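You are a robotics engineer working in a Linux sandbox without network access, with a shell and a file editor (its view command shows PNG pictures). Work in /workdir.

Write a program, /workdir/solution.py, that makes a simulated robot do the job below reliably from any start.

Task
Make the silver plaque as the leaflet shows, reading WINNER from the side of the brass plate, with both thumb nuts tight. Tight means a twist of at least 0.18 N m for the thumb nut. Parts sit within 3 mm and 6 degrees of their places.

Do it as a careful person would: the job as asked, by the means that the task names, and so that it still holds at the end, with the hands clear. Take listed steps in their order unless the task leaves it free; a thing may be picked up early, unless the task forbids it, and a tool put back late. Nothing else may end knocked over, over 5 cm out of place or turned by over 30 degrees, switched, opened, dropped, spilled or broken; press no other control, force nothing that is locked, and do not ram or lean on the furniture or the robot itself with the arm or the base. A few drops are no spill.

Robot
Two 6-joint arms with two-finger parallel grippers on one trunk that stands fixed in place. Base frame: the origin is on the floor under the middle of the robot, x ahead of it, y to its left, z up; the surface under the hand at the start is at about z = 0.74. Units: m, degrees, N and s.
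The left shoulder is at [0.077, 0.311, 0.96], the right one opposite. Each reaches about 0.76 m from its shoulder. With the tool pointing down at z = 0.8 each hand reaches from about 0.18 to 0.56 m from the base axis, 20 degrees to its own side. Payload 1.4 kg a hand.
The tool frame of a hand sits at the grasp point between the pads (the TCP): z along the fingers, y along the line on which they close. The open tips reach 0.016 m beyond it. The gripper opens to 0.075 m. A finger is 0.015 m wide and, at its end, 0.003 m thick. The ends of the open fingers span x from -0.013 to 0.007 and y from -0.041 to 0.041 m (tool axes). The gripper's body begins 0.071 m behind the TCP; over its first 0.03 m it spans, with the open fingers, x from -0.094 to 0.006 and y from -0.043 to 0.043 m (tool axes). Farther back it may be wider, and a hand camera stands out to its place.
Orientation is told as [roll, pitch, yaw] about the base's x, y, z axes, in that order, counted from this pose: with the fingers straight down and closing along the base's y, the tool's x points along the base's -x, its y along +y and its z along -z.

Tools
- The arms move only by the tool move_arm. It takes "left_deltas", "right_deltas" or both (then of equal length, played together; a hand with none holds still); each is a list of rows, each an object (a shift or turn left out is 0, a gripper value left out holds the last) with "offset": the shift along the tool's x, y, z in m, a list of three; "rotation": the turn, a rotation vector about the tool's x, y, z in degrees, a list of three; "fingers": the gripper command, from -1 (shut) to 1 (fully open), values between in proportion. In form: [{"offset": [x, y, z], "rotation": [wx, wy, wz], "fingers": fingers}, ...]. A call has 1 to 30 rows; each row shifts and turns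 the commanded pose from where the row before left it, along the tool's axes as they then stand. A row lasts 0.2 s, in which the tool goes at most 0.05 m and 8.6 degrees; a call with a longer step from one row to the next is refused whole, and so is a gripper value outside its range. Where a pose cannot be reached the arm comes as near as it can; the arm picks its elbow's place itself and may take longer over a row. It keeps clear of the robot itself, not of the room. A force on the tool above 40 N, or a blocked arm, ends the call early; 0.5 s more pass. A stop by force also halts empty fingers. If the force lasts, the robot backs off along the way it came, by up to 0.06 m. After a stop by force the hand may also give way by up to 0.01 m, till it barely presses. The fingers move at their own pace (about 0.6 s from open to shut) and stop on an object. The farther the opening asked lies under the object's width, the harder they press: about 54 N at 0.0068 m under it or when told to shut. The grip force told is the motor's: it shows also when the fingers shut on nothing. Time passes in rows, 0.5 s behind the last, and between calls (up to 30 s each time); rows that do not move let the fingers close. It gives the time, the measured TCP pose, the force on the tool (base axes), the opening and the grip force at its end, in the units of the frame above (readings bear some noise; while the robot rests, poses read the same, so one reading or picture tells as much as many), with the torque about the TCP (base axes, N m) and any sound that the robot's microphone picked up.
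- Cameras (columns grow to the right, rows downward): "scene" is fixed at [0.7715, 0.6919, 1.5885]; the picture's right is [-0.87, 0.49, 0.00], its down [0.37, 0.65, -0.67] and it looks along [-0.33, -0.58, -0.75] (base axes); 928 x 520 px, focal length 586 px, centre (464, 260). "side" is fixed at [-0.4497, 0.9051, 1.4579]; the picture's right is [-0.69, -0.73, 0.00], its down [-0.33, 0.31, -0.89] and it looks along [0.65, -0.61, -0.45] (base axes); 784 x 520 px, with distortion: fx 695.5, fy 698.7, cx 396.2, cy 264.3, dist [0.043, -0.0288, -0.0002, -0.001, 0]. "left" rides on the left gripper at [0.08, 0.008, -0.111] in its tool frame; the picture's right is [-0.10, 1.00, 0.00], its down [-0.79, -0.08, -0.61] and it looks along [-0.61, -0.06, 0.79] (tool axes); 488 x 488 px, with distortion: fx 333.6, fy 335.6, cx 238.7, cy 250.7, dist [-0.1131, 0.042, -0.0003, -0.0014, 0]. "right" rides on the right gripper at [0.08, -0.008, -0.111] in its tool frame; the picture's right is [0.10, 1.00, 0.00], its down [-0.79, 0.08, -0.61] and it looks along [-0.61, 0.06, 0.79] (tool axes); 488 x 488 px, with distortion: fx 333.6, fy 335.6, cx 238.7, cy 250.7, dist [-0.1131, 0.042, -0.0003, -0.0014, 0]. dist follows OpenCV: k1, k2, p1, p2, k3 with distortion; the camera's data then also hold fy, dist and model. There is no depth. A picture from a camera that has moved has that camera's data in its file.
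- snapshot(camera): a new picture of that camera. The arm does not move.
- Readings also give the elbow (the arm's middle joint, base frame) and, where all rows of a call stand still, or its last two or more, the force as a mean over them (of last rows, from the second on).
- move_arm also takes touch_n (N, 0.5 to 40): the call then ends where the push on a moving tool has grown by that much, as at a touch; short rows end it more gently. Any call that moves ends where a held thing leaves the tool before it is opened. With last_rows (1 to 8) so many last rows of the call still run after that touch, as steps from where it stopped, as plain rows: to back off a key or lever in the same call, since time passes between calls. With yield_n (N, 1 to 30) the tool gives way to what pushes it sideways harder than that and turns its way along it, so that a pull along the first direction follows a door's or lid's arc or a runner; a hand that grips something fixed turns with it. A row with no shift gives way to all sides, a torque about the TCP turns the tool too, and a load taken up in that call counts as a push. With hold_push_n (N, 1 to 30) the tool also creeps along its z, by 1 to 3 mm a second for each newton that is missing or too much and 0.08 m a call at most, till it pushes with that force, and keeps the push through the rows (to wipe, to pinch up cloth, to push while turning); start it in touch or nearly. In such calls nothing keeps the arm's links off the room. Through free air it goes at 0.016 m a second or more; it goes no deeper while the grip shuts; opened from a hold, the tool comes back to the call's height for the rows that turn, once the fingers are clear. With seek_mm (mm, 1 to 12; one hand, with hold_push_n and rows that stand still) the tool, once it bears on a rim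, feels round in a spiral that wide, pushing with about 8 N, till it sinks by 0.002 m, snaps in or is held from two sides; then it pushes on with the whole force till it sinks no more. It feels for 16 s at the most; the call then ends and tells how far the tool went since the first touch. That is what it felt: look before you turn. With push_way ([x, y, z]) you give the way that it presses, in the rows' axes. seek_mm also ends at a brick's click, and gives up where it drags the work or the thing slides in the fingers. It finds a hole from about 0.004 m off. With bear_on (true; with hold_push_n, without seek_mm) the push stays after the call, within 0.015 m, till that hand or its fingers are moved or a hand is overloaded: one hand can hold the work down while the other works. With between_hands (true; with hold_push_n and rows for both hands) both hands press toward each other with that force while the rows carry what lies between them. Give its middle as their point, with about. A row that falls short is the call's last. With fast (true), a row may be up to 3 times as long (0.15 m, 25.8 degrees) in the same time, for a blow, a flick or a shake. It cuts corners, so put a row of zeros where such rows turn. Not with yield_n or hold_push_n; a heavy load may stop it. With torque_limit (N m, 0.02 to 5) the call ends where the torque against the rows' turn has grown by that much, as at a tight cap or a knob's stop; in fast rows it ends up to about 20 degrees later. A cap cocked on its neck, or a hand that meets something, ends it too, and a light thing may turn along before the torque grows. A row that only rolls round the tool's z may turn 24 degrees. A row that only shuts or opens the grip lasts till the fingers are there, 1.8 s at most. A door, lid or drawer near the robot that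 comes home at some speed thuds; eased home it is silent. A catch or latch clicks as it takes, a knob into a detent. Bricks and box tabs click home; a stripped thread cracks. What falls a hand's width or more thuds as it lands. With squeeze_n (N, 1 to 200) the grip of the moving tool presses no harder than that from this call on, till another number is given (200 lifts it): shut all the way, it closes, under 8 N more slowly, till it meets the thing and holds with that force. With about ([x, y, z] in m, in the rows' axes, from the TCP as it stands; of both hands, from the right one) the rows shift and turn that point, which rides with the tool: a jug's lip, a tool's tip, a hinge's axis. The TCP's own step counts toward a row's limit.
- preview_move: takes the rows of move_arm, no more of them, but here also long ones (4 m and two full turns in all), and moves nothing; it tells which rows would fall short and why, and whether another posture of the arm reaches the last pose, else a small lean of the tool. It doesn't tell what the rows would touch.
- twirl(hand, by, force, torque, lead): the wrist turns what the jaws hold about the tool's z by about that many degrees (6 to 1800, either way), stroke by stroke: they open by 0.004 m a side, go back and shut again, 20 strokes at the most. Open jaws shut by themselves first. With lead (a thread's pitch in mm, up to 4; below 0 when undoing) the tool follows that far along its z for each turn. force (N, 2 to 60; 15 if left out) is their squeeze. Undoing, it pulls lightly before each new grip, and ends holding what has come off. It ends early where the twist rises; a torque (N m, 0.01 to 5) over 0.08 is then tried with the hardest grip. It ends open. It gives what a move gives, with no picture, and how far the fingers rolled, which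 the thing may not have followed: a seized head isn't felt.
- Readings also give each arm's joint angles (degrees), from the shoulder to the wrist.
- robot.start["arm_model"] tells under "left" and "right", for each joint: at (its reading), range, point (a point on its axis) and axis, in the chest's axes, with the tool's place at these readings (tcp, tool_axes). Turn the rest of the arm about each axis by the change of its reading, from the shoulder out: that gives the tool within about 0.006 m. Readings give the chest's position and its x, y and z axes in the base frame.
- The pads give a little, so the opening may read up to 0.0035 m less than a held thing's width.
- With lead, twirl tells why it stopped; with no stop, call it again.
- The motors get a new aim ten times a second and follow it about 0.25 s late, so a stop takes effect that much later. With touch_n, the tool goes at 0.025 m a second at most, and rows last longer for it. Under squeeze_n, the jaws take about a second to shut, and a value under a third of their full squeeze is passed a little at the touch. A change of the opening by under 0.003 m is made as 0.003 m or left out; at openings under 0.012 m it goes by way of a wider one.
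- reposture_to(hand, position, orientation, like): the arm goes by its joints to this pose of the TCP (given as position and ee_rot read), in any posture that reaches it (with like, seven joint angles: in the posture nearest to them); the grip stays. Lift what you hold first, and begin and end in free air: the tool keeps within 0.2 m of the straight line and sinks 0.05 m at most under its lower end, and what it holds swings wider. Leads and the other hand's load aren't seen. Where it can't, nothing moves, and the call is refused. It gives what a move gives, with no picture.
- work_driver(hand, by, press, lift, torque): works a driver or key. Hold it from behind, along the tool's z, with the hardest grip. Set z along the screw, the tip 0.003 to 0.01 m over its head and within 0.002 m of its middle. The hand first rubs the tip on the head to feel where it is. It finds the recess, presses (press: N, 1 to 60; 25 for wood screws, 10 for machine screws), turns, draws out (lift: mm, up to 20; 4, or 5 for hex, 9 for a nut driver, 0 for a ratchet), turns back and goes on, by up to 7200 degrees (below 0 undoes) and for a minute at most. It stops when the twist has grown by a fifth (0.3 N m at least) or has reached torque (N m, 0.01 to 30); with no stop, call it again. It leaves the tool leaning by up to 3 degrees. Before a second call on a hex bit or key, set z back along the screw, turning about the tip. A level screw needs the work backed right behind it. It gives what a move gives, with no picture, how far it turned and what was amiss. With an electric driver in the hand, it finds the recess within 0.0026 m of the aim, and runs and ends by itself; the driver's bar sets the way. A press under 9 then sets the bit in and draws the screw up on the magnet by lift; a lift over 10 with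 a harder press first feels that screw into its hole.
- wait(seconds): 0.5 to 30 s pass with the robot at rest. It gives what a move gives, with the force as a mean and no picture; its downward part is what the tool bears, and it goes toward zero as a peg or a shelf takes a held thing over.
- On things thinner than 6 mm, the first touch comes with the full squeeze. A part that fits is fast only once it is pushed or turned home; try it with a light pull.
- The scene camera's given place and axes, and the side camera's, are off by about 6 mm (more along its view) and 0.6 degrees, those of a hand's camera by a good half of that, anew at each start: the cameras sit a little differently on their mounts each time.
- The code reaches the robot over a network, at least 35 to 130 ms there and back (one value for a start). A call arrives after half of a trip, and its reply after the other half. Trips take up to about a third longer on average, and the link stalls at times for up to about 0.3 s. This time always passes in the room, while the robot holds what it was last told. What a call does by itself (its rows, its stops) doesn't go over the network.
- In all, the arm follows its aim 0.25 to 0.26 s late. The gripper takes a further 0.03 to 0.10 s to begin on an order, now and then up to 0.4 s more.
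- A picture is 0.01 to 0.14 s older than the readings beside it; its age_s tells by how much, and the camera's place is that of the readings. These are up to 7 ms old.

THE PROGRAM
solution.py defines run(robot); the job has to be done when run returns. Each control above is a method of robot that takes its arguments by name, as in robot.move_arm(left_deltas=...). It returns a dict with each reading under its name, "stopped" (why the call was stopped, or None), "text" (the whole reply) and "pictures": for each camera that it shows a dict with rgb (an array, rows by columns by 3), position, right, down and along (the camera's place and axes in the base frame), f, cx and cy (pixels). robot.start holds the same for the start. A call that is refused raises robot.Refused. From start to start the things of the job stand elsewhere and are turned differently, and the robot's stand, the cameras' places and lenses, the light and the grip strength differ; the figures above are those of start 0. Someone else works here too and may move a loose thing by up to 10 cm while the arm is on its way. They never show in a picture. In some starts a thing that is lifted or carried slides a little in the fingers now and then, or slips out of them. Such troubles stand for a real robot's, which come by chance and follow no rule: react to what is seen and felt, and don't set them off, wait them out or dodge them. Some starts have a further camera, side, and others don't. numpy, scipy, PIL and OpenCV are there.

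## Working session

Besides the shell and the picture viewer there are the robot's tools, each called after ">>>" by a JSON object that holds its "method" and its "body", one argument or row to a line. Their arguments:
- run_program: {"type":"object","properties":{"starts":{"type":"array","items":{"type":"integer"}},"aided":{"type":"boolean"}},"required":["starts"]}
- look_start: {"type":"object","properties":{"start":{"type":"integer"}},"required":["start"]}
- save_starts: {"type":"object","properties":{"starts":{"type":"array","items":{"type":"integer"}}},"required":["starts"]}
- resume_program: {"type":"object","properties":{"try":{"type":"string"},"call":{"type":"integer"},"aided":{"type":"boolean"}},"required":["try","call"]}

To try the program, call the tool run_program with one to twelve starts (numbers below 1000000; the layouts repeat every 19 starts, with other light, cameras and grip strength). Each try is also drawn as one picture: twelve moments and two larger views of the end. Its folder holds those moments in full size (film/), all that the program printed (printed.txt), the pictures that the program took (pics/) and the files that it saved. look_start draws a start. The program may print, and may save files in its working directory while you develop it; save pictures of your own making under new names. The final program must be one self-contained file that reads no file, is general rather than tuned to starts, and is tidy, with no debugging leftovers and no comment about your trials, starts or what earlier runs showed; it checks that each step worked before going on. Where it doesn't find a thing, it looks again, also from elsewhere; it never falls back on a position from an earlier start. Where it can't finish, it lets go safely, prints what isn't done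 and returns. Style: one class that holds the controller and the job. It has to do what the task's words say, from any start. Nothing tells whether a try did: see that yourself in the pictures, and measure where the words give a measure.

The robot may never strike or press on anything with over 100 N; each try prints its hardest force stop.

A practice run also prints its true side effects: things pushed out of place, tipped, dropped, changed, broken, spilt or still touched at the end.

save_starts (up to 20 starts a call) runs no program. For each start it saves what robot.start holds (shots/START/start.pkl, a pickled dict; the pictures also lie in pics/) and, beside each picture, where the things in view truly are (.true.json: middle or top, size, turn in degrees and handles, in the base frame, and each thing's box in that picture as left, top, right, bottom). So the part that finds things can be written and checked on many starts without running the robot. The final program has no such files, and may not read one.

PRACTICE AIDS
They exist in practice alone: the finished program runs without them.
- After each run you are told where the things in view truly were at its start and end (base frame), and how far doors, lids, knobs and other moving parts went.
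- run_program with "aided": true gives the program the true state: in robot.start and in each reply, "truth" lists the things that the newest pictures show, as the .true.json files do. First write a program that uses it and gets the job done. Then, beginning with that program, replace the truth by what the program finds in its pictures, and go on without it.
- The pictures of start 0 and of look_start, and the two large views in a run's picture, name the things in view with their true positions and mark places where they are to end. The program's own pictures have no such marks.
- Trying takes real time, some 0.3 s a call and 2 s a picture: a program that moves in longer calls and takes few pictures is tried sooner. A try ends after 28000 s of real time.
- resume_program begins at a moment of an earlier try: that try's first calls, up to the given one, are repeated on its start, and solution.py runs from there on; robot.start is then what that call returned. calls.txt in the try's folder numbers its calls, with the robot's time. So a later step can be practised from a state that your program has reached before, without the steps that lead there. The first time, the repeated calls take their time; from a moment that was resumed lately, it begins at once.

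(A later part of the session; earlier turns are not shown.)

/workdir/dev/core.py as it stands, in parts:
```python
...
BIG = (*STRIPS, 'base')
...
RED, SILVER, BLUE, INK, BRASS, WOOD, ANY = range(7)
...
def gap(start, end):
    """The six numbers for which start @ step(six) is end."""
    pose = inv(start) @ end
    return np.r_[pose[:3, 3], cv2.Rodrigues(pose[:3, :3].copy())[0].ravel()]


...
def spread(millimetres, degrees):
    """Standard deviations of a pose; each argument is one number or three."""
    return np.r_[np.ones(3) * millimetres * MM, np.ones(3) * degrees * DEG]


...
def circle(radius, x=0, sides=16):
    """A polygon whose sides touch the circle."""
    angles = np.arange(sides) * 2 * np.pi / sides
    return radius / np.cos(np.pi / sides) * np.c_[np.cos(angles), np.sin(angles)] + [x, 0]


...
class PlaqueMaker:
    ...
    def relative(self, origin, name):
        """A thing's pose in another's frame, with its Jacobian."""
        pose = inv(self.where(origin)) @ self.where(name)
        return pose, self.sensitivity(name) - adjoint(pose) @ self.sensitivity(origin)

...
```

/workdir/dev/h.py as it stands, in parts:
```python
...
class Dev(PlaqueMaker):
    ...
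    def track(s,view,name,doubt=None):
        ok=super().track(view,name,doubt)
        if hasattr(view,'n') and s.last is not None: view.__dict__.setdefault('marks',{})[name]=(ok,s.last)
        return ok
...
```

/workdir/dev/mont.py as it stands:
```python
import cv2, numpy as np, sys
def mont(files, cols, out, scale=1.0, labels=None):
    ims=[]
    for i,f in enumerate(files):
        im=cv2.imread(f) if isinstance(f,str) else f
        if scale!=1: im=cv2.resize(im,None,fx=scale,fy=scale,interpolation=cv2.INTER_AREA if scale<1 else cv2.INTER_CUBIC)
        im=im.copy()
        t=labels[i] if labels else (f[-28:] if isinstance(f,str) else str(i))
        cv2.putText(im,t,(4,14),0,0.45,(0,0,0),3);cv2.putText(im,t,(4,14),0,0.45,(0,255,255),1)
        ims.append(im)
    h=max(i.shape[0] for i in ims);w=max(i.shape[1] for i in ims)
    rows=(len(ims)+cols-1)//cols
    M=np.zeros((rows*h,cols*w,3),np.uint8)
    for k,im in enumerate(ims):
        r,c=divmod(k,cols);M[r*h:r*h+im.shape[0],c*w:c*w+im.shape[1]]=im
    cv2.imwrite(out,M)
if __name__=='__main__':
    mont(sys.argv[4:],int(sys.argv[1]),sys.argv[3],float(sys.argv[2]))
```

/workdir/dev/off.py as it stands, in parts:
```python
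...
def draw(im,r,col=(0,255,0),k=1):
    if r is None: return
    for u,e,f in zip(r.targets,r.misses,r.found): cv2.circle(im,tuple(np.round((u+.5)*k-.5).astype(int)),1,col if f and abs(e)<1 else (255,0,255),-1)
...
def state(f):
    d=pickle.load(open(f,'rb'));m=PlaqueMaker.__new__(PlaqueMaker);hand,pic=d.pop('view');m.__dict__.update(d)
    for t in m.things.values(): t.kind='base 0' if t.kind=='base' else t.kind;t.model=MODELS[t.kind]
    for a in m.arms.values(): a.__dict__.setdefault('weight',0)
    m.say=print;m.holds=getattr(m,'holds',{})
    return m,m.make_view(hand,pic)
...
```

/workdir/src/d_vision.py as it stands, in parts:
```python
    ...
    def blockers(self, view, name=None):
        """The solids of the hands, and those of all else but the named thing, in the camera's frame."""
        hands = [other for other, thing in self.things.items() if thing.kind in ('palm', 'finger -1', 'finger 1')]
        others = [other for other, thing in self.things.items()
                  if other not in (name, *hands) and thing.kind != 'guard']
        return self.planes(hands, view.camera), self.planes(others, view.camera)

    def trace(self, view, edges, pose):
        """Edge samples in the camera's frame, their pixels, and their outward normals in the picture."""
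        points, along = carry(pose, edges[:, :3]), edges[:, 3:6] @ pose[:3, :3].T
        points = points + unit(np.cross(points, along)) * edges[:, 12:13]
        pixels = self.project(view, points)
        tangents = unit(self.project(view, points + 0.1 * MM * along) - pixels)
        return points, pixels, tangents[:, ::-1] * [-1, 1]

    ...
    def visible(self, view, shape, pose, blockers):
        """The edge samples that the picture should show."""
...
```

```bash
cd /workdir; cat dev/h.py dev/lg.py dev/pm.py dev/off.py dev/world.py dev/ed.py dev/build.sh dev/final.py; cat tmp/devsol.py; cat solution.py
```

```text
"""dev harness: logging, watchdog, checkpoints"""
import re,sys,os,pickle,time,faulthandler,traceback
sys.path.insert(0,'/workdir/dev')
from core import *
np.set_printoptions(precision=1,suppress=True,linewidth=190)
class Spy:
    def __init__(s,robot): s.r=robot; s.start=robot.start; s.Refused=robot.Refused; s.n=0; s.log=[]; s.truth={}; s.m=None
    def __getattr__(s,name):
        def f(**kw):
            s.n+=1;r=getattr(s.r,name)(**kw)
            for t in r.get('truth') or []: s.truth[t['name']+str(np.round(t.get('centre',[0]),1))]=t
            s.last_truth=r.get('truth')
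            s.log.append(dict(n=s.n,kind=name,kw=kw,r={k:v for k,v in r.items() if k not in('pictures',)},aim={h:a.aim.copy() for h,a in s.m.arms.items()}))
            if r.get('stopped'): ('torque grew' in r['stopped'] or print(s.n,name,'STOPPED',r['stopped'][:90]),s.m.say('STOPPED',r['stopped']))
            for l in r['text'].split('\n'):
                if re.search('sound|heard|crack|thud|click',l): s.m.say('SOUND',l);print(s.n,'SOUND',l[:90])
            return r
        return f
class Dev(PlaqueMaker):
    def __init__(s,robot,limit=1500,resume=None):
        faulthandler.dump_traceback_later(limit,exit=True,file=open('watchdog.txt','w'))
        s.t0=time.time();spy=Spy(robot);spy.m=s;os.makedirs('dbg',exist_ok=True)
        if resume:
            d=pickle.load(open(resume,'rb'));spy.n=d.pop('calls');s.__dict__.update(d);s.robot=spy;s.t0=time.time()
            for t in s.things.values(): t.model=MODELS[t.kind]
            for n,t in s.things.items():
                if len(t.model.edges) and t.kind!='jaws' and t.parent!='base': s.loosen(n,spread([1.5,1.5,.2],[.1,.05,.3]))
            for a in s.arms.values(): a.__dict__.setdefault('weight',0);a.__dict__.setdefault('centre',np.zeros(3))
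        else: super().__init__(spy)
    def say(s,*a):
        with open('say.txt','a') as f: print(f'[{s.robot.n} t={s.state["time"]:.0f} r={time.time()-s.t0:.0f}]',*a,file=f)
        if str(a[0]).split()[0] in('RECOVER','TURN','END','LEFT','relocate'): print(f'[{s.robot.n} t={s.state["time"]:.0f} r={time.time()-s.t0:.0f}]',*a,flush=True)
    def dump(s):
        d={k:v for k,v in s.__dict__.items() if k not in('robot','last','marks','things')};d['calls']=s.robot.n
        d['things']={n:SimpleNamespace(**{k:v for k,v in t.__dict__.items() if k!='model'}) for n,t in s.things.items()}
        return d
    def check(s,tag): pickle.dump(s.dump(),open(f'ck_{s.robot.n}.pkl','wb'));s.say('CHECKPOINT',tag)
    def snapshot(s,hand):
        v=super().snapshot(hand);v.n=s.robot.n
        d=s.dump();d['cov']=np.float64(d['cov']);d['view']=(hand,dict(rgb=v.rgb.astype(np.uint8),f=v.lens[0,0],fy=v.lens[1,1],cx=v.lens[0,2],cy=v.lens[1,2],dist=v.dist))
        d['state']={k:x for k,x in d['state'].items() if k!='pictures'}
        pickle.dump(d,open(f'dbg/{v.n:04d}.pkl','wb'))
        return v
    def track(s,view,name,doubt=None):
        ok=super().track(view,name,doubt)
        if hasattr(view,'n') and s.last is not None: view.__dict__.setdefault('marks',{})[name]=(ok,s.last)
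        return ok
    def study(s,view,*a,**k):
        out=super().study(view,*a,**k);s.paint(view);return out
    def paint(s,view):
        im=view.rgb.astype(np.uint8)[...,::-1].copy()
        for n,(ok,r) in getattr(view,'marks',{}).items():
            for u,e,f in zip(r.targets,r.misses,r.found):
                x,y=np.clip(np.round(u).astype(int),0,486);im[y:y+2,x:x+2]=(0,255,0) if f and abs(e)<1 and ok else (255,0,255)
            if 'jaws' not in n: cv2.putText(im,f'{n} {r.share:.2f}/{r.strain:.0f}',tuple(np.clip(np.round(r.targets.mean(0)).astype(int)+[-25,-14],10,440).tolist()),0,.38,(0,255,255) if ok else (0,0,255),1)
        cv2.imwrite(f'dbg/{view.n:04d}.jpg',im)
    def sweep(s,ways,*a,**k):
        ok=super().sweep(ways,*a,**k);targets={h:w[-1] for h,w in ways.items()}
        if getattr(s,'loud',0):
            for h,T in targets.items():
                W=s.where(h);g=gap(T,W);s.say('glide',h[0],'err',(W[:3,3]-T[:3,3])/MM,g[3:]/DEG,'F',s.state[h+'_contact_force'],'w',round(s.arms[h].opening,1),s.state[h+'_finger_force'],'wt %.1f'%s.arms[h].weight)
        return ok
    def settle(s,T,tol):
        n=s.robot.n;e=super().settle(T,tol);open('settle.txt','a').write(f'{s.robot.n} {s.robot.n-n} {[gap(s.where(h),T[h])[:3]/MM for h in T]}\n');return e
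    def finish(s):
        pickle.dump(s.robot.log,open('log.pkl','wb'));s.say('END')
    def report(s):
        for n,t in s.things.items():
            if hasattr(t.model,'middle'):
                T=s.where(n);print('  ',n,t.parent,s.middle(n)/MM,'yaw %.0f tilt %.0f'%(np.degrees(np.arctan2(T[1,0],T[0,0])),tilt_of(T)))

def measure(m):
    """dev only: bring the plaque back onto the rest and measure the twist that each nut holds"""
    if len(m.fitted('nut'))<2 or not m.move_to('base',shift(0,NEAR,34),50): return
    for end,hand in zip(ENDS,HANDS):
        name=m.occupant(end*STUD);poses=m.stroke(name,hand);pose=poses[8];arm=m.arms[hand]
        m.park(HANDS[hand=='left']);m.anchor(hand,arm.aim)
        m.travel({hand:shift(z=HOVER)@m.where(name)@pose},{hand:52});m.see_nut(name,hand)
        m.glide({hand:m.where(name)@pose});m.settle({hand:m.where(name)@pose},1.5)
        m.fingers({hand:0},squeeze_n=200);m.anchor(hand,arm.q)
        nut,hold=m.where(name),m.relative(name,hand)[0];out=[]
        for k in range(1,10):
            m.sweep({hand:[nut@turn('z',end*0.8*k)@hold]},press=1)
            out.append('%.2f@%.1f'%(m.state[f'{hand}_torque'][2],gap(nut@hold,m.where(hand))[5]/DEG))
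        m.say('MEASURE',hand,'cw' if end<0 else 'ccw',' '.join(out),round(arm.opening,1))
        m.let_go({hand:52})
    m.move_to('base',shift(0,HOME,24),50);m.park(*HANDS)
import sys,pickle,glob,numpy as np
run=glob.glob(f'/workdir/runs/{sys.argv[1]}*')[0];a,b=int(sys.argv[2]),int(sys.argv[3])
for l in pickle.load(open(run+'/log.pkl','rb')):
    if a<=l['n']<=b:
        r=l['r'];hs=[h for h in('left','right') if h+'_deltas' in l['kw'] or l['kw'].get('hand')==h]
        print(l['n'],l['kind'],l['kw'].get('camera',''),*[f"{h[0]} rows {len(l['kw'].get(h+'_deltas',[]))} p {r[h+'_position']} w {r[h+'_gripper_width']} f {r[h+'_finger_force']} F {r[h+'_contact_force']}" for h in hs],r.get('stopped') or '')
import sys,glob,os;sys.path.insert(0,'/workdir/dev')
from mont import mont
run=glob.glob(f'/workdir/runs/{sys.argv[1]}*')[0];a,b=int(sys.argv[2]),int(sys.argv[3])
fs=[f for f in sorted(glob.glob(run+'/dbg/*.jpg')) if a<=int(f[-8:-4])<=b][:12]
n=len(fs);mont(fs,min(n,2 if n<=2 else 3 if n<=6 else 4),'/workdir/tmp/m.png',1 if n<=2 else .8 if n<=6 else .64,[f[-8:-4] for f in fs])
"""offline replay helpers"""
import sys,pickle,time,json,glob; sys.path.insert(0,'/workdir/dev')
from core import *
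from mont import mont
np.set_printoptions(precision=2,suppress=True,linewidth=190)
def loadpic(f):
    p=json.load(open(f[:-4]+'.json'));p['rgb']=cv2.imread(f)[:,:,::-1].copy();return p
def frames(run):
    L=pickle.load(open(f'/workdir/runs/{run}/log.pkl','rb'));out=[]
    files=[f for f in sorted(glob.glob(f'/workdir/runs/{run}/pics/*.png')) if '/000_' not in f]
    S=[l for l in L if l['kind']=='snapshot']
    for l,f in zip(S,files):
        h=l['kw']['camera']
        if h in HANDS: out.append((h,l['state'],l['cmd'][h],l.get('pic') or loadpic(f)))
    return out
def setstate(m,h,state,cmd):
    m.state=state;T=np.eye(4);T[:3,3]=cmd[0];T[:3,:3]=cmd[1]
    m.arms[h].aim=m.solve(lambda a:m.nominal(h,a),T,m.read_joints(h))[0];m.take_readings(h);m.fade_slack(h)
def draw(im,r,col=(0,255,0),k=1):
    if r is None: return
    for u,e,f in zip(r.targets,r.misses,r.found): cv2.circle(im,tuple(np.round((u+.5)*k-.5).astype(int)),1,col if f and abs(e)<1 else (255,0,255),-1)
def bench(m,xb,yc):
    m.add('bench','camera',None,shift((xb-.157)*1e3,yc*1e3,749)@turn('z',-90),spread([3,3,.1],[.02,.02,.3]))
    for n,y,z,s in(('rest',0,0,1),('mat',0,0,1),('leaflet',0,0,1),('window',-45,12,1),('backing',43,12,1),('base',172,24,1)):
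        m.add(n,'base 0' if n=='base' else n,'bench',shift(0,y,z),spread([2,2,.2],[.1,.03,.5]))
def state(f):
    d=pickle.load(open(f,'rb'));m=PlaqueMaker.__new__(PlaqueMaker);hand,pic=d.pop('view');m.__dict__.update(d)
    for t in m.things.values(): t.kind='base 0' if t.kind=='base' else t.kind;t.model=MODELS[t.kind]
    for a in m.arms.values(): a.__dict__.setdefault('weight',0)
    m.say=print;m.holds=getattr(m,'holds',{})
    return m,m.make_view(hand,pic)
def ck(f):
    d=pickle.load(open(f,'rb'));m=PlaqueMaker.__new__(PlaqueMaker);m.__dict__.update(d)
    for t in m.things.values(): t.model=MODELS[t.kind]
    m.say=print
    return m
from off import *
L=pickle.load(open('/workdir/tmp/layouts.pkl','rb'))
def world(s):
    R=SimpleNamespace(start=pickle.load(open(f'/workdir/shots/{s}/start.pkl','rb')))
    m=PlaqueMaker(R);bench(m,*L[s][0])
    for k,t in enumerate(L[s][1]):
        n=t['name']
        kind='nut' if 'nut' in n else 'star' if 'star' in n else n.split()[1].upper() if 'letter' in n else None
        if not kind: continue
        T=turn('z',t.get('yaw') or 0)@turn('y',t.get('tilt') or 0)
        if kind!='nut' and 0<(t.get('tilt') or 0)<45: T=turn('x',np.sign(t['centre'][1])*-t['tilt'])@turn('z',t['yaw'])
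        T[:3,3]=np.array(t['centre'])-T[:3,:3]@[0,0,.011 if kind=='nut' else .010]
        m.add(f'{kind} {k}',kind,None,T,spread(1,1))
    return m
def sub(p,*pairs):
    s=open(p).read()
    for a,b in pairs:
        assert a in s,(p,a)
        s=s.replace(a,b)
    open(p,'w').write(s)
def between(p,a,b,new):
    s=open(p).read();i=s.index(a);j=s.index(b,i+1) if b else len(s)
    open(p,'w').write(s[:i]+new+s[j:])
cd /workdir/src; cat [a-z]_*.py > ../dev/core.py
"""builds the tidy self-contained file"""
import glob,re,ast,builtins,sys
s=''.join(open(f).read() for f in sorted(glob.glob('/workdir/src/[a-z]_*.py')))
s=s.replace('result = self.last = ','result = ')
s='\n'.join(l for l in s.split('\n') if not re.search(r'self\.say\(|self\.check\(|self\.trial|; note = ',l))
open('/workdir/tmp/final.py','w').write(s)
t=ast.parse(s)
for i,l in enumerate(s.split('\n'),1):
    if len(l)>120: print('long',i,len(l),l.strip()[:60])
loads={n.id for n in ast.walk(t) if isinstance(n,ast.Name) and isinstance(n.ctx,ast.Load)}
attrs={n.attr for n in ast.walk(t) if isinstance(n,ast.Attribute)}
top=set()
for n in t.body:
    if isinstance(n,(ast.FunctionDef,ast.ClassDef)): top.add(n.name)
    elif isinstance(n,(ast.Import,ast.ImportFrom)): top|={a.asname or a.name for a in n.names}
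    else: top|={x.id for x in ast.walk(n) if isinstance(x,ast.Name) and isinstance(x.ctx,ast.Store) and isinstance(n,ast.Assign)}
print('unused top',top-loads-{'run'})
cls=[n for n in t.body if isinstance(n,ast.ClassDef)][0];meths={f.name for f in cls.body if isinstance(f,ast.FunctionDef)}
print('unused methods',meths-attrs-{'__init__'})
stored={n.attr for n in ast.walk(cls) if isinstance(n,ast.Attribute) and isinstance(n.ctx,ast.Store)}
print('unknown self.',{n.attr for n in ast.walk(cls) if isinstance(n,ast.Attribute) and isinstance(n.value,ast.Name) and n.value.id=='self'}-meths-stored)
for f in [n for n in t.body if isinstance(n,ast.FunctionDef)]+[n for n in cls.body if isinstance(n,ast.FunctionDef)]:
    st={n.id for n in ast.walk(f) if isinstance(n,ast.Name) and isinstance(n.ctx,ast.Store)}|{a.arg for n in ast.walk(f) if isinstance(n,ast.arguments) for a in n.args+n.kwonlyargs+[x for x in(n.vararg,n.kwarg) if x]}|{n.name for n in ast.walk(f) if isinstance(n,(ast.FunctionDef,ast.ExceptHandler)) and n is not f and n.name}
    ld={n.id for n in ast.walk(f) if isinstance(n,ast.Name) and isinstance(n.ctx,ast.Load)}
    if st-ld-{'_','self'}: print(f.name,'unused',st-ld-{'_','self'})
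    if ld-st-top-set(dir(builtins)): print(f.name,'UNDEFINED',ld-st-top-set(dir(builtins)))
print(len(s.split('\n')),'lines')
import sys; sys.path.insert(0,'/workdir/dev')
from h import *
def run(robot):
    m=Dev(robot,3600)
    m.make()
    m.finish()
import sys; sys.path.insert(0,'/workdir/dev')
from h import *
def run(robot):
    m=Dev(robot,3600)
    m.make()
    try: measure(m)
    except Exception: traceback.print_exc(file=sys.stdout)
    m.finish()
```

```bash
cd /workdir; head -c 6000 runs/023_start104/say.txt; ls runs/023_start104 | head -40; ls runs/023_start104/dbg | wc -l
```

```text
[17 t=36 r=32] CHECKPOINT finding the work
[31 t=65 r=58] ['E 1', 'N 2', 'W 3', 'L 4', 'nut 5', 'R 6', 'I 7', 'T 8', 'N 9', 'star 10', 'nut 11', 'star 12']
[31 t=65 r=58] CHECKPOINT finding the small parts
[52 t=90 r=87] moved backing [-0.2 -0.3 -0.2  0.3 -0.1 -0.3]
[52 t=90 r=87] CHECKPOINT moving the backing aside
[73 t=116 r=119] moved base [ 1.3 -5.7 -0.3 -0.1  0.1 -0.4]
[73 t=116 r=119] CHECKPOINT lifting the base onto the rest
[87 t=136 r=139] holes [ 1.3 -0.8 37.7  1.3 -2.6 37.8]
[89 t=139 r=142]    land l 14 miss [-0.4 -0.3  1.3] trim [0. 0.]
[89 t=139 r=142]    land r 14 miss [-0.7 -0.9  1.3] trim [0. 0.]
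[91 t=139 r=144] holes [ 0.2  0.  21.3  0.2  0.2 21.3]
[98 t=146 r=153] seated [-0.7  0.7  0.7 -0.7 -0.4 -1.9]
[98 t=146 r=153] CHECKPOINT fitting the backing strip
[110 t=165 r=173] holes [-3.1  0.9 36.2 -3.1 -0.  38. ]
[112 t=168 r=176]    land l 14 miss [0.8 1.  7.3] trim [0. 0.]
[112 t=168 r=176]    land r 14 miss [-0.1  2.3  7.6] trim [0. 0.]
[115 t=173 r=186] holes [-1.4 -2.6  9.3 -1.4 -0.5 12.7]
[122 t=179 r=195] seated [-1.5 -2.2 -1.1 -1.5 -1.6  2.9]
[134 t=196 r=210] holes [-1.4  0.2 37.  -1.4  2.  40.4]
[136 t=199 r=214]    land l 14 miss [0.6 0.7 6.1] trim [0. 0.]
[136 t=199 r=214]    land r 14 miss [0.7 1.  8. ] trim [0. 0.]
[139 t=204 r=222] holes [ 0.9  2.  26.1  0.9  1.4 27.5]
[141 t=207 r=225]    land l 14 miss [-1.5  0.1  6.3] trim [-0.4 -0.5]
[141 t=207 r=225]    land r 14 miss [-0.9 -1.   6.7] trim [-0.5 -0.7]
[144 t=212 r=234] holes [ 1.2  3.3 26.   1.2  1.7 27.3]
[146 t=215 r=237]    land l 14 miss [0.7 0.8 6.4] trim [ 0.6 -0.6]
[146 t=215 r=237]    land r 14 miss [-0.   0.8  6.5] trim [0.1 0. ]
[149 t=220 r=246] holes [ 1.2  2.6 26.1  1.2  2.2 26.9]
[151 t=223 r=249]    land l 14 miss [-0.1 -1.1  5.8] trim [ 0.1 -1.1]
[151 t=223 r=249]    land r 14 miss [-0.7 -1.1  6.6] trim [ 0.2 -0.5]
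[154 t=228 r=259] holes [-0.1  4.1 26.3 -0.1  4.1 27.1]
[156 t=231 r=262]    land l 14 miss [0.3 0.4 6. ] trim [ 0.2 -0.4]
[156 t=231 r=262]    land r 14 miss [-0.3 -0.4  6.3] trim [0.7 0.3]
[159 t=236 r=272] holes [ 0.2  3.2 25.9  0.2  2.8 27. ]
[162 t=240 r=278]    land l 14 miss [ 1.1 -0.7  6.1] trim [ 0.1 -0.7]
[162 t=240 r=278]    land r 14 miss [0.3 0.1 5.9] trim [0.9 0.5]
[165 t=245 r=288] holes [ 0.8  2.2 26.   0.8  2.  27. ]
[167 t=248 r=292]    land l 0 miss [2.2 0.5 5.9] trim [-0.7 -0.2]
[167 t=248 r=292]    land r 14 miss [ 2.6 -0.7  6.4] trim [0.7 0.4]
[170 t=252 r=302] holes [-0.5  2.3 26.2 -0.5  1.  26.9]
[172 t=255 r=306]    land l 14 miss [-2.1  0.   6.1] trim [-0.7 -0.2]
[172 t=255 r=306]    land r 14 miss [-3.5  0.6  6. ] trim [-1.2  0.9]
[175 t=260 r=315] holes [-0.5  2.7 26.4 -0.5  2.8 26.7]
[177 t=264 r=319]    land l 14 miss [-0.2  0.   5.7] trim [ 0.7 -0.2]
[177 t=264 r=319]    land r 14 miss [ 0.4 -0.1  6.1] trim [1.2 0.5]
[180 t=268 r=327] holes [ 0.5  4.3 26.1  0.5  3.2 26.8]
[182 t=272 r=330]    land l 14 miss [2.7 1.7 6.2] trim [ 0.9 -0.3]
[182 t=272 r=330]    land r 14 miss [ 1.  -0.6  6. ] trim [0.9 0.6]
[185 t=276 r=338] holes [-0.3  3.3 26.1 -0.3  3.5 26.7]
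[187 t=280 r=341]    land l 14 miss [-1.4 -0.2  6. ] trim [-1.  -1.5]
[187 t=280 r=341]    land r 14 miss [-1.3  0.3  6.3] trim [0.3 1. ]
[190 t=284 r=348] holes [-0.1  2.4 26.3 -0.1  2.8 26.7]
[192 t=288 r=351]    land l 14 miss [ 0.2 -0.4  5.7] trim [ 0.  -1.3]
[192 t=288 r=351]    land r 14 miss [0.4 0.1 5.6] trim [1.1 0.8]
[195 t=292 r=358] holes [ 0.8  1.9 26.7  0.8  2.  26.4]
[197 t=295 r=361]    land l 14 miss [0.6 0.1 5.3] trim [-0.1 -1.1]
[197 t=295 r=361]    land r 14 miss [0.  0.1 5.9] trim [0.9 0.7]
[200 t=300 r=368] holes [ 0.3  1.6 26.3  0.3  2.4 26.5]
[202 t=304 r=371]    land l 14 miss [0.3 1.3 5.9] trim [-0.6 -1.1]
[202 t=304 r=371]    land r 14 miss [0.4 0.2 5.8] trim [0.8 0.7]
[205 t=308 r=378] holes [ 0.5  1.7 26.5  0.5  2.5 26.5]
[207 t=311 r=381]    land l 14 miss [-2.  -1.1  5.7] trim [-0.8 -2. ]
[207 t=311 r=381]    land r 14 miss [-1.1 -0.5  5.8] trim [0.5 0.5]
[210 t=316 r=389] holes [-1.3  2.5 26.2 -1.3  2.  26.4]
[212 t=319 r=393]    land l 14 miss [0.3 0.3 5.8] trim [ 0.6 -1.2]
[212 t=319 r=393]    land r 14 miss [-0.3  1.1  5.6] trim [1.3 0.9]
[213 t=324 r=400] TURN BACK window []
[222 t=334 r=412] seated [-0.2 -0.6  7.7 -0.2 -1.2  8. ]
[222 t=334 r=412] CHECKPOINT fitting the window strip
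[244 t=359 r=447] moved base [ 0.7 -1.2 -0.4  0.4  0.1  0.8]
[244 t=359 r=447] CHECKPOINT bringing the base forward
[244 t=359 r=448] fetch nut 5 [666.6 263.6 763.9] tilt 1 ('left', False, 5.7, np.float64(44.0))
[258 t=385 r=466] fetch nut 5 [540.6 294.1 763.8] tilt 1 ('left', True, 0.2, np.float64(44.0))
[268 t=402 r=479]    land l 13 miss [-2.1  0.5  7.9] trim [0. 0.]
[270 t=407 r=488] nut [-0.3  0.8  8. ]
[282 t=428 r=513] stroke 28 29 [-0.5  1.  -0.5  0.4  3.3 27.4] True nut [-167.2    0.2   23.1] base [  0.3 -14.2   0.7]
[287 t=443 r=549] stroke 28 29 [-0.3  1.  -2.  -1.   0.7 25.5] True nut [-167.1    0.1   22.6] base [  0.2 -14.7   0.9]
[292 t=458 r=578] stroke 28 29 [-0.6  1.  -2.1  0.8  1.  26.8] True nut [-167.1    0.1   21.7] base [  0.2 -15.4   1. ]
[297 t=472 r=605] stroke 28 29 [-0.6  0.5 -1.  -0.1  0.8 27.2] True nut [-167.1    0.2   21.1] base [  0.2 -15.6   1. ]
[302 t=488 r=642] stroke 28 29 [-0.6  0.7  0.5 -0.9  1.3 25.5] True nut [-167.1    0.1   20.2] base [  0.  -15.9   1.2]
[307 t=501 r=665] stroke 28 29 [-0.8  0.5 -1.5  0.6  2.5 27. ] True nut [-167.1    0.1   19.6] base [  0.2 -16.5   1.3]
[312 t=516 r=693] stroke 28 29 [-0.4  0.6 -1.2 -0.6  2.  27. ] True nut [-167.1   -0.1   19.1] base [ -0.5 -15.1   1.6]
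[317 t=532 r=728] stroke 28 29 [-0.7  0.7 -0.1 -0.5  1.9 25.5] True nut [-167.1   -0.3   18.4] base [ -0.1 -16.6   1.8]
[323 t=546 r=754] stroke 28 29 [-0.7  0.9  0.2 -0.9  2.1 27.2] True nut [-167.1   -0.4   17.6] base [ -0.4 -17.    2. ]
[329 t=558 r=779] stroke 28 29 [-0.6  0.7 -0.3 -0.9  2.3 27. ] True nut [-167.1   -0.5   16.9] base [ -0.5 -17.8   2.1]
[331 t=560 r=792] STOPPED stopped in row 10 (left hand): the torque grew by the amount askcalls.txt
ck_17.pkl
ck_222.pkl
ck_244.pkl
ck_31.pkl
ck_367.pkl
ck_489.pkl
ck_506.pkl
ck_52.pkl
ck_523.pkl
ck_541.pkl
ck_558.pkl
ck_575.pkl
ck_613.pkl
ck_661.pkl
ck_706.pkl
ck_73.pkl
ck_98.pkl
dbg
film
film.png
log.pkl
pics
printed.txt
say.txt
settle.txt
solution.py
watchdog.txt
584
```

```bash
cd /workdir; ls runs/023_start104/dbg/*.jpg | xargs -n1 basename | head -60 | tr '\n' ' '; python dev/pm.py 023_start104 56 110
```

```text
0002.jpg 0003.jpg 0006.jpg 0008.jpg 0010.jpg 0013.jpg 0015.jpg 0017.jpg 0020.jpg 0022.jpg 0024.jpg 0027.jpg 0029.jpg 0031.jpg 0035.jpg 0036.jpg 0051.jpg 0052.jpg 0056.jpg 0057.jpg 0059.jpg 0060.jpg 0072.jpg 0073.jpg 0077.jpg 0078.jpg 0086.jpg 0087.jpg 0090.jpg 0091.jpg 0097.jpg 0098.jpg 0102.jpg 0103.jpg 0109.jpg 0110.jpg 0114.jpg 0115.jpg 0121.jpg 0122.jpg 0127.jpg 0128.jpg 0133.jpg 0134.jpg 0138.jpg 0139.jpg 0143.jpg 0144.jpg 0148.jpg 0149.jpg 0153.jpg 0154.jpg 0158.jpg 0159.jpg 0164.jpg 0165.jpg 0169.jpg 0170.jpg 0174.jpg 0175.jpg xargs: basename: terminated by signal 13
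```

View /workdir/tmp/m.png

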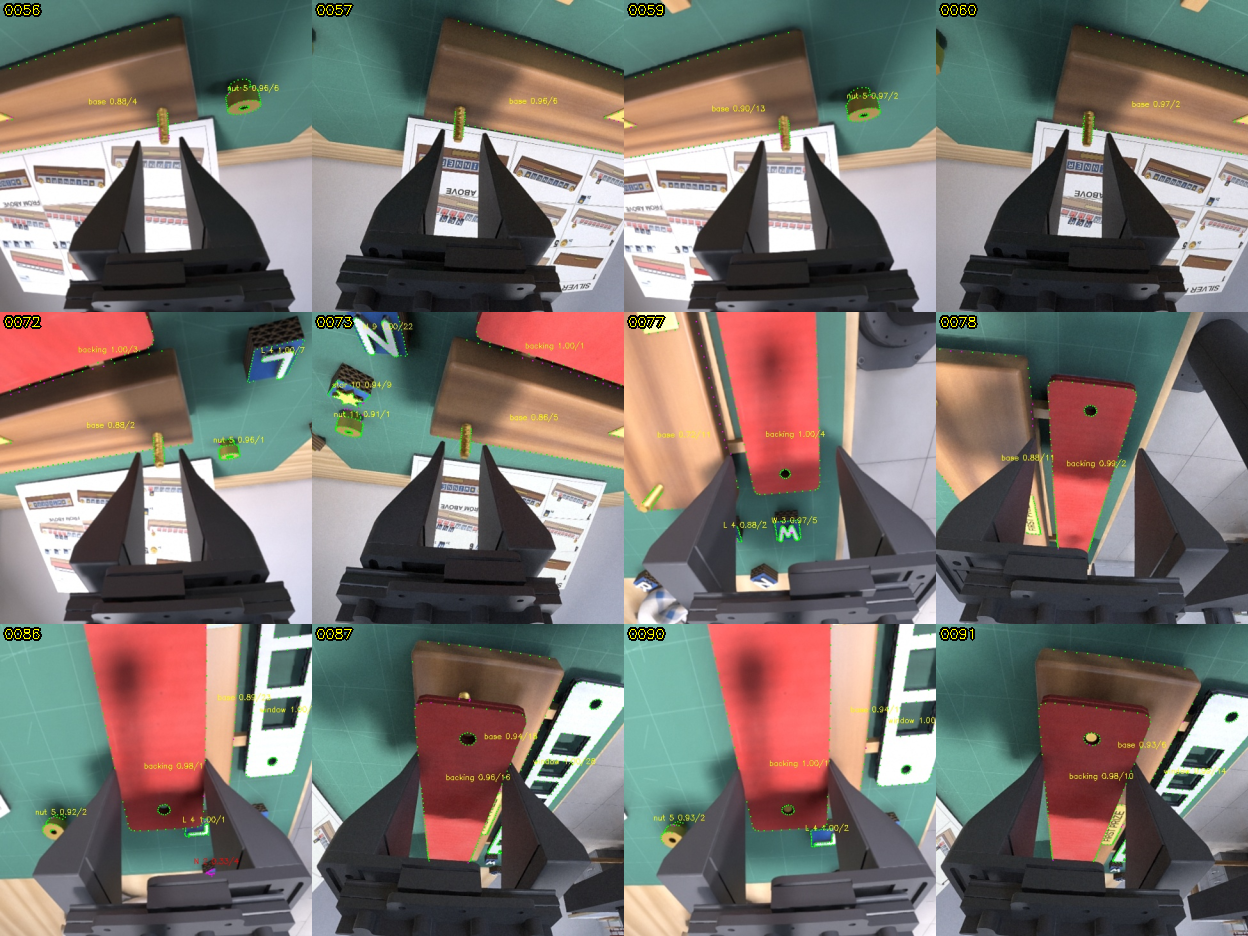

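```bash
cd /workdir; python - <<'E'
import sys;sys.path.insert(0,'dev')
from mont import mont
fs=[f'runs/023_start104/dbg/{n:04d}.jpg' for n in (97,98,102,103,109,110)]
mont(fs,3,'tmp/m.png',1,[f[-8:-4] for f in fs])
E
```

```text
(no output)
```

View /workdir/tmp/m.png

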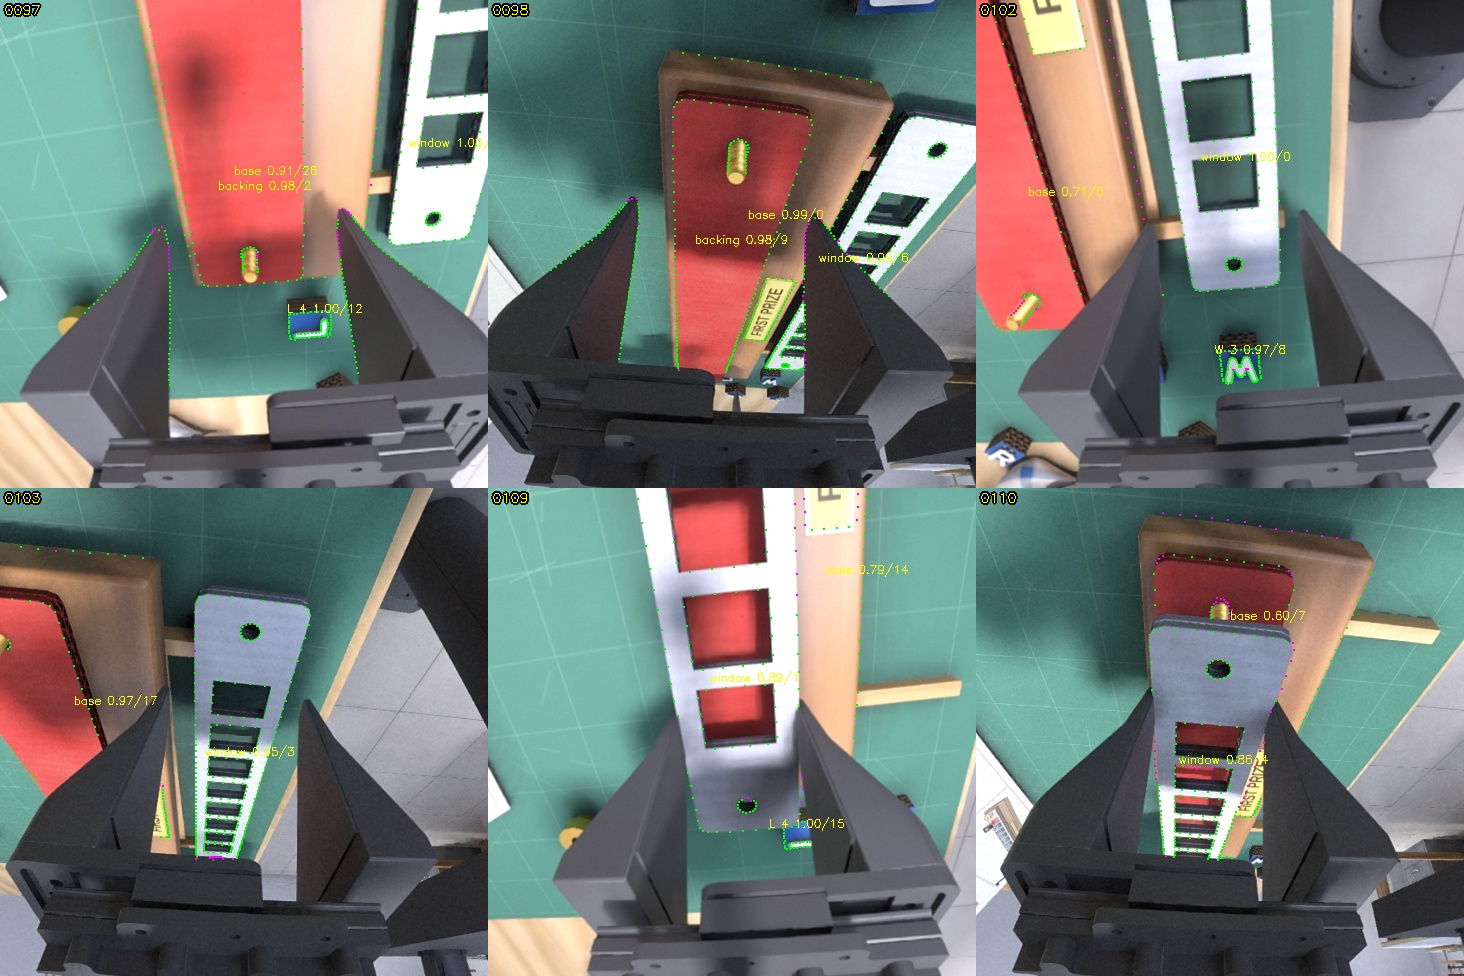

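```bash
cd /workdir; cat > tmp/t30.py <<'E'
import sys;sys.path.insert(0,'dev')
from off import *
run,a,b=sys.argv[1],int(sys.argv[2]),int(sys.argv[3])
for f in sorted(glob.glob(f'runs/{run}/dbg/*.pkl')):
    n=int(f[-8:-4])
    if not a<=n<=b: continue
    m,v=state(f)
    def six(name,o=None): return gap(np.eye(4),m.relative(o,name)[0])/spread(1,1)
    def sd(o,n):
        J=m.relative(o,n)[1];return np.sqrt(np.diag(J@m.cov@J.T))/spread(1,1)
    pre=m.relative(v.camera,'base')[0];s=sd(v.camera,'base')
    out=[]
    for name in [x for x in BIG if x in m.things]:
        ok=m.track(v,name);r=m.last
        out.append(f'{name[:3]} {ok} '+('' if r is None else '%.2f/%.0f n%d'%(r.share,r.strain,len(r.edges))))
    print(n,v.hand[0],'base',np.round(six('base','bench'),1),'moved',np.round(gap(pre,m.relative(v.camera,'base')[0])/spread(1,1),1),'sd',np.round(s,1),*out)
E
timeout 200 python tmp/t30.py 023_start104 70 145
```

```text
72 l base [ 1.1 56.5 33.6 -0.3 -0.1 -0.6] moved [-0.6 -0.8  0.7  0.9  0.1 -0.5] sd [1.8 1.9 2.  1.6 0.4 0.5] bac True 1.00/3 n17 win None  bas True 0.88/2 n73
73 r base [ 1.  57.2 33.8 -0.2  0.1 -0.3] moved [ 0.4  1.5 -0.7  0.1  0.2  0.5] sd [0.6 1.  0.9 0.2 0.2 0.3] bac True 1.00/1 n17 win None  bas True 0.86/5 n77
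77 l base [ 1.2 57.5 33.6 -0.   0.  -0.4] moved [-0.7  0.6 -0.6  0.3  0.2 -0. ] sd [0.6 0.8 0.8 0.2 0.2 0.2] bac True 1.00/4 n64 win None  bas True 0.72/11 n53
78 r base [ 1.2 57.6 33.7 -0.1  0.1 -0.4] moved [-0.6 -0.  -0.1 -0.1  0.1 -0. ] sd [0.6 0.7 0.7 0.2 0.1 0.1] bac True 0.99/2 n123 win None  bas True 0.88/11 n49
86 l base [ 1.3 58.7 33.5 -0.   0.1 -0.5] moved [ 0.7 -0.1 -0.1 -0.2 -0.1  0. ] sd [0.7 0.8 0.6 0.2 0.1 0.2] bac True 0.98/1 n58 win True 1.00/20 n88 bas True 0.89/23 n19
87 r base [ 0.3 59.  33.6 -0.   0.1 -0.4] moved [ 0.2 -2.6  0.9 -0.3 -0.1  0. ] sd [0.7 0.7 0.7 0.2 0.1 0.1] bac True 0.96/16 n95 win True 1.00/28 n144 bas True 0.94/18 n54
90 l base [ 0.  58.7 33.6 -0.   0.1 -0.5] moved [-0.1 -1.2  0.1 -0.1 -0.  -0.1] sd [0.6 0.7 0.6 0.1 0.1 0.2] bac True 1.00/1 n59 win True 1.00/5 n71 bas True 0.94/1 n18
91 r base [ 0.4 58.8 33.6 -0.   0.1 -0.5] moved [ 1.3 -1.1  0.2 -0.2 -0.  -0.2] sd [0.5 0.6 0.5 0.1 0.1 0.1] bac True 0.98/10 n95 win True 0.99/14 n127 bas True 0.93/6 n45
97 l base [ 0.4 58.9 33.7 -0.2  0.1 -0.5] moved [ 0.6  0.  -0.2 -0.2  0.1 -0.2] sd [0.3 0.5 0.5 0.1 0.1 0.1] bac True 0.98/2 n57 win True 1.00/1 n77 bas True 0.92/26 n53
98 r base [ 0.5 59.  33.8 -0.2  0.1 -0.5] moved [ 0.8 -0.3 -0.3 -0.   0.1 -0.1] sd [0.4 0.5 0.6 0.1 0.1 0.1] bac True 0.98/9 n117 win True 0.99/6 n164 bas False 0.89/42 n96
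102 l base [ 1.2 58.5 34.   0.1 -0.4 -0.8] moved [-0.  0.  0.  0.  0.  0.] sd [0.6 0.7 0.8 0.3 0.2 0.1] win False 1.00/37 n107 bas False 0.72/47 n79
103 r base [ 1.8 55.7 33.3 -0.2  0.2 -1. ] moved [-0.4  2.  -1.  -0.4  0.3  0.3] sd [0.7 0.8 1.  0.3 0.2 0.2] win True 0.95/3 n264 bas True 0.97/17 n58
109 l base [ 3.2 56.  33.5 -0.2  0.2 -1. ] moved [ 2.3  0.8  0.3  0.  -0.1  0.1] sd [0.8 0.8 0.7 0.2 0.2 0.2] win True 0.89/1 n103 bas True 0.79/14 n28
110 r base [ 3.6 56.9 33.7 -0.4  0.2 -1.1] moved [ 1.   0.2  0.6 -0.3 -0.   0. ] sd [0.6 0.7 0.7 0.2 0.1 0.1] win True 0.86/4 n180 bas True 0.60/7 n81
114 l base [ 4.8 56.5 33.7 -0.5  0.2 -1.1] moved [ 2.1 -0.5  0.2 -0.2 -0.1  0.1] sd [0.6 0.6 0.5 0.2 0.1 0.1] win True 0.91/0 n97 bas True 0.83/15 n54
115 r base [ 5.1 56.6 33.8 -0.5  0.2 -1.1] moved [ 0.3 -0.7  0.7  0.   0.1  0.1] sd [0.5 0.5 0.6 0.2 0.1 0.1] win True 0.87/5 n179 bas False 0.53/57 n116
121 l base [ 5.2 58.5 40.8  1.9  0.8 -1.5] moved [ 0.4  0.1  1.5  0.6 -0.2  0.2] sd [0.5 0.5 0.6 0.2 0.2 0.1] win True 0.98/5 n100 bas True 0.51/12 n119
122 r base [ 5.6 58.5 40.8  2.   0.7 -1.5] moved [ 0.5 -0.2  0.8  0.1  0.1 -0.1] sd [0.4 0.5 0.5 0.2 0.1 0.1] win True 0.96/5 n246 bas True 0.51/11 n216
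127 l base [ 5.6 58.5 40.8  2.   0.7 -1.5] moved [ 0.2  0.2 -0.   0.   0.   0. ] sd [0.4 0.4 0.5 0.2 0.1 0.1] win True 1.00/1 n93 bas False 0.42/8 n116
128 r base [ 5.6 58.5 40.9  2.   0.7 -1.5] moved [ 1.2 -0.1 -0.7 -0.  -0.2  0. ] sd [0.6 0.7 0.7 0.2 0.2 0.1] win True 1.00/5 n89 bas False 0.40/12 n106
133 l base [ 5.8 56.3 34.7 -0.7  0.4 -1.5] moved [ 2.2 -0.4  0.9 -0.1  0.1  0.1] sd [0.6 0.6 0.7 0.2 0.2 0.1] win True 0.88/0 n94 bas True 0.92/14 n24
134 r base [ 5.6 56.6 34.7 -0.9  0.4 -1.6] moved [ 0.7 -0.4  0.7 -0.4  0.  -0.2] sd [0.4 0.5 0.5 0.2 0.2 0.1] win True 0.99/6 n85 bas True 0.94/16 n31
138 l base [ 5.7 56.7 34.9 -1.   0.4 -1.6] moved [ 0.   0.5  0.  -0.   0.   0.2] sd [0.5 0.6 0.6 0.2 0.2 0.1] win True 0.91/0 n94 bas True 0.95/2 n37
139 r base [ 5.7 56.9 35.  -1.2  0.3 -1.5] moved [ 0.3  0.2  0.7 -0.4 -0.2  0. ] sd [0.4 0.5 0.5 0.1 0.1 0.1] win True 1.00/2 n84 bas True 1.00/25 n27
143 l base [ 6.  57.1 35.  -1.3  0.3 -1.4] moved [-0.2  0.4 -0.2 -0.1 -0.   0.2] sd [0.5 0.5 0.5 0.1 0.1 0.1] win True 0.91/1 n94 bas True 0.92/3 n36
144 r base [ 6.1 57.4 35.2 -1.4  0.3 -1.4] moved [ 1.4  0.8  0.3 -0.2 -0.1 -0.1] sd [0.4 0.4 0.4 0.1 0.1 0.1] win True 0.99/21 n84 bas True 1.00/5 n27
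```

```bash
cd /workdir; cat > tmp/t31.py <<'E'
import sys;sys.path.insert(0,'dev')
from off import *
ims=[]
for n,box in ((109,(260,0,420,120)),(133,(260,0,420,120)),(102,(20,0,180,120))):
    m,v=state(f'runs/023_start104/dbg/{n:04d}.pkl')
    pre=m.relative(v.camera,'base')[0]
    ed=m.visible(v,m.things['base'].model,pre,m.blockers(v,'base'))
    _,px,_=m.trace(v,ed,pre)
    m.track(v,'base');r=m.last
    k=3
    im=cv2.resize(v.rgb.astype(np.uint8)[...,::-1],None,fx=k,fy=k,interpolation=cv2.INTER_CUBIC)
    lay=cv2.resize(np.uint8(np.clip(v.layers[BRASS]*3,0,255)),None,fx=k,fy=k,interpolation=cv2.INTER_CUBIC);lay=cv2.cvtColor(lay,8)
    for I in(im,lay):
        for p in px: cv2.circle(I,tuple(np.round((p+.5)*k-.5).astype(int)),2,(255,0,0),-1)
        draw(I,r,k=k)
    x0,y0,x1,y1=[k*b for b in box]
    ims.append(np.vstack([im[y0:y1,x0:x1],lay[y0:y1,x0:x1]]))
cv2.imwrite('tmp/m.png',np.hstack(ims))
E
timeout 200 python tmp/t31.py
```

```text
(no output)
```

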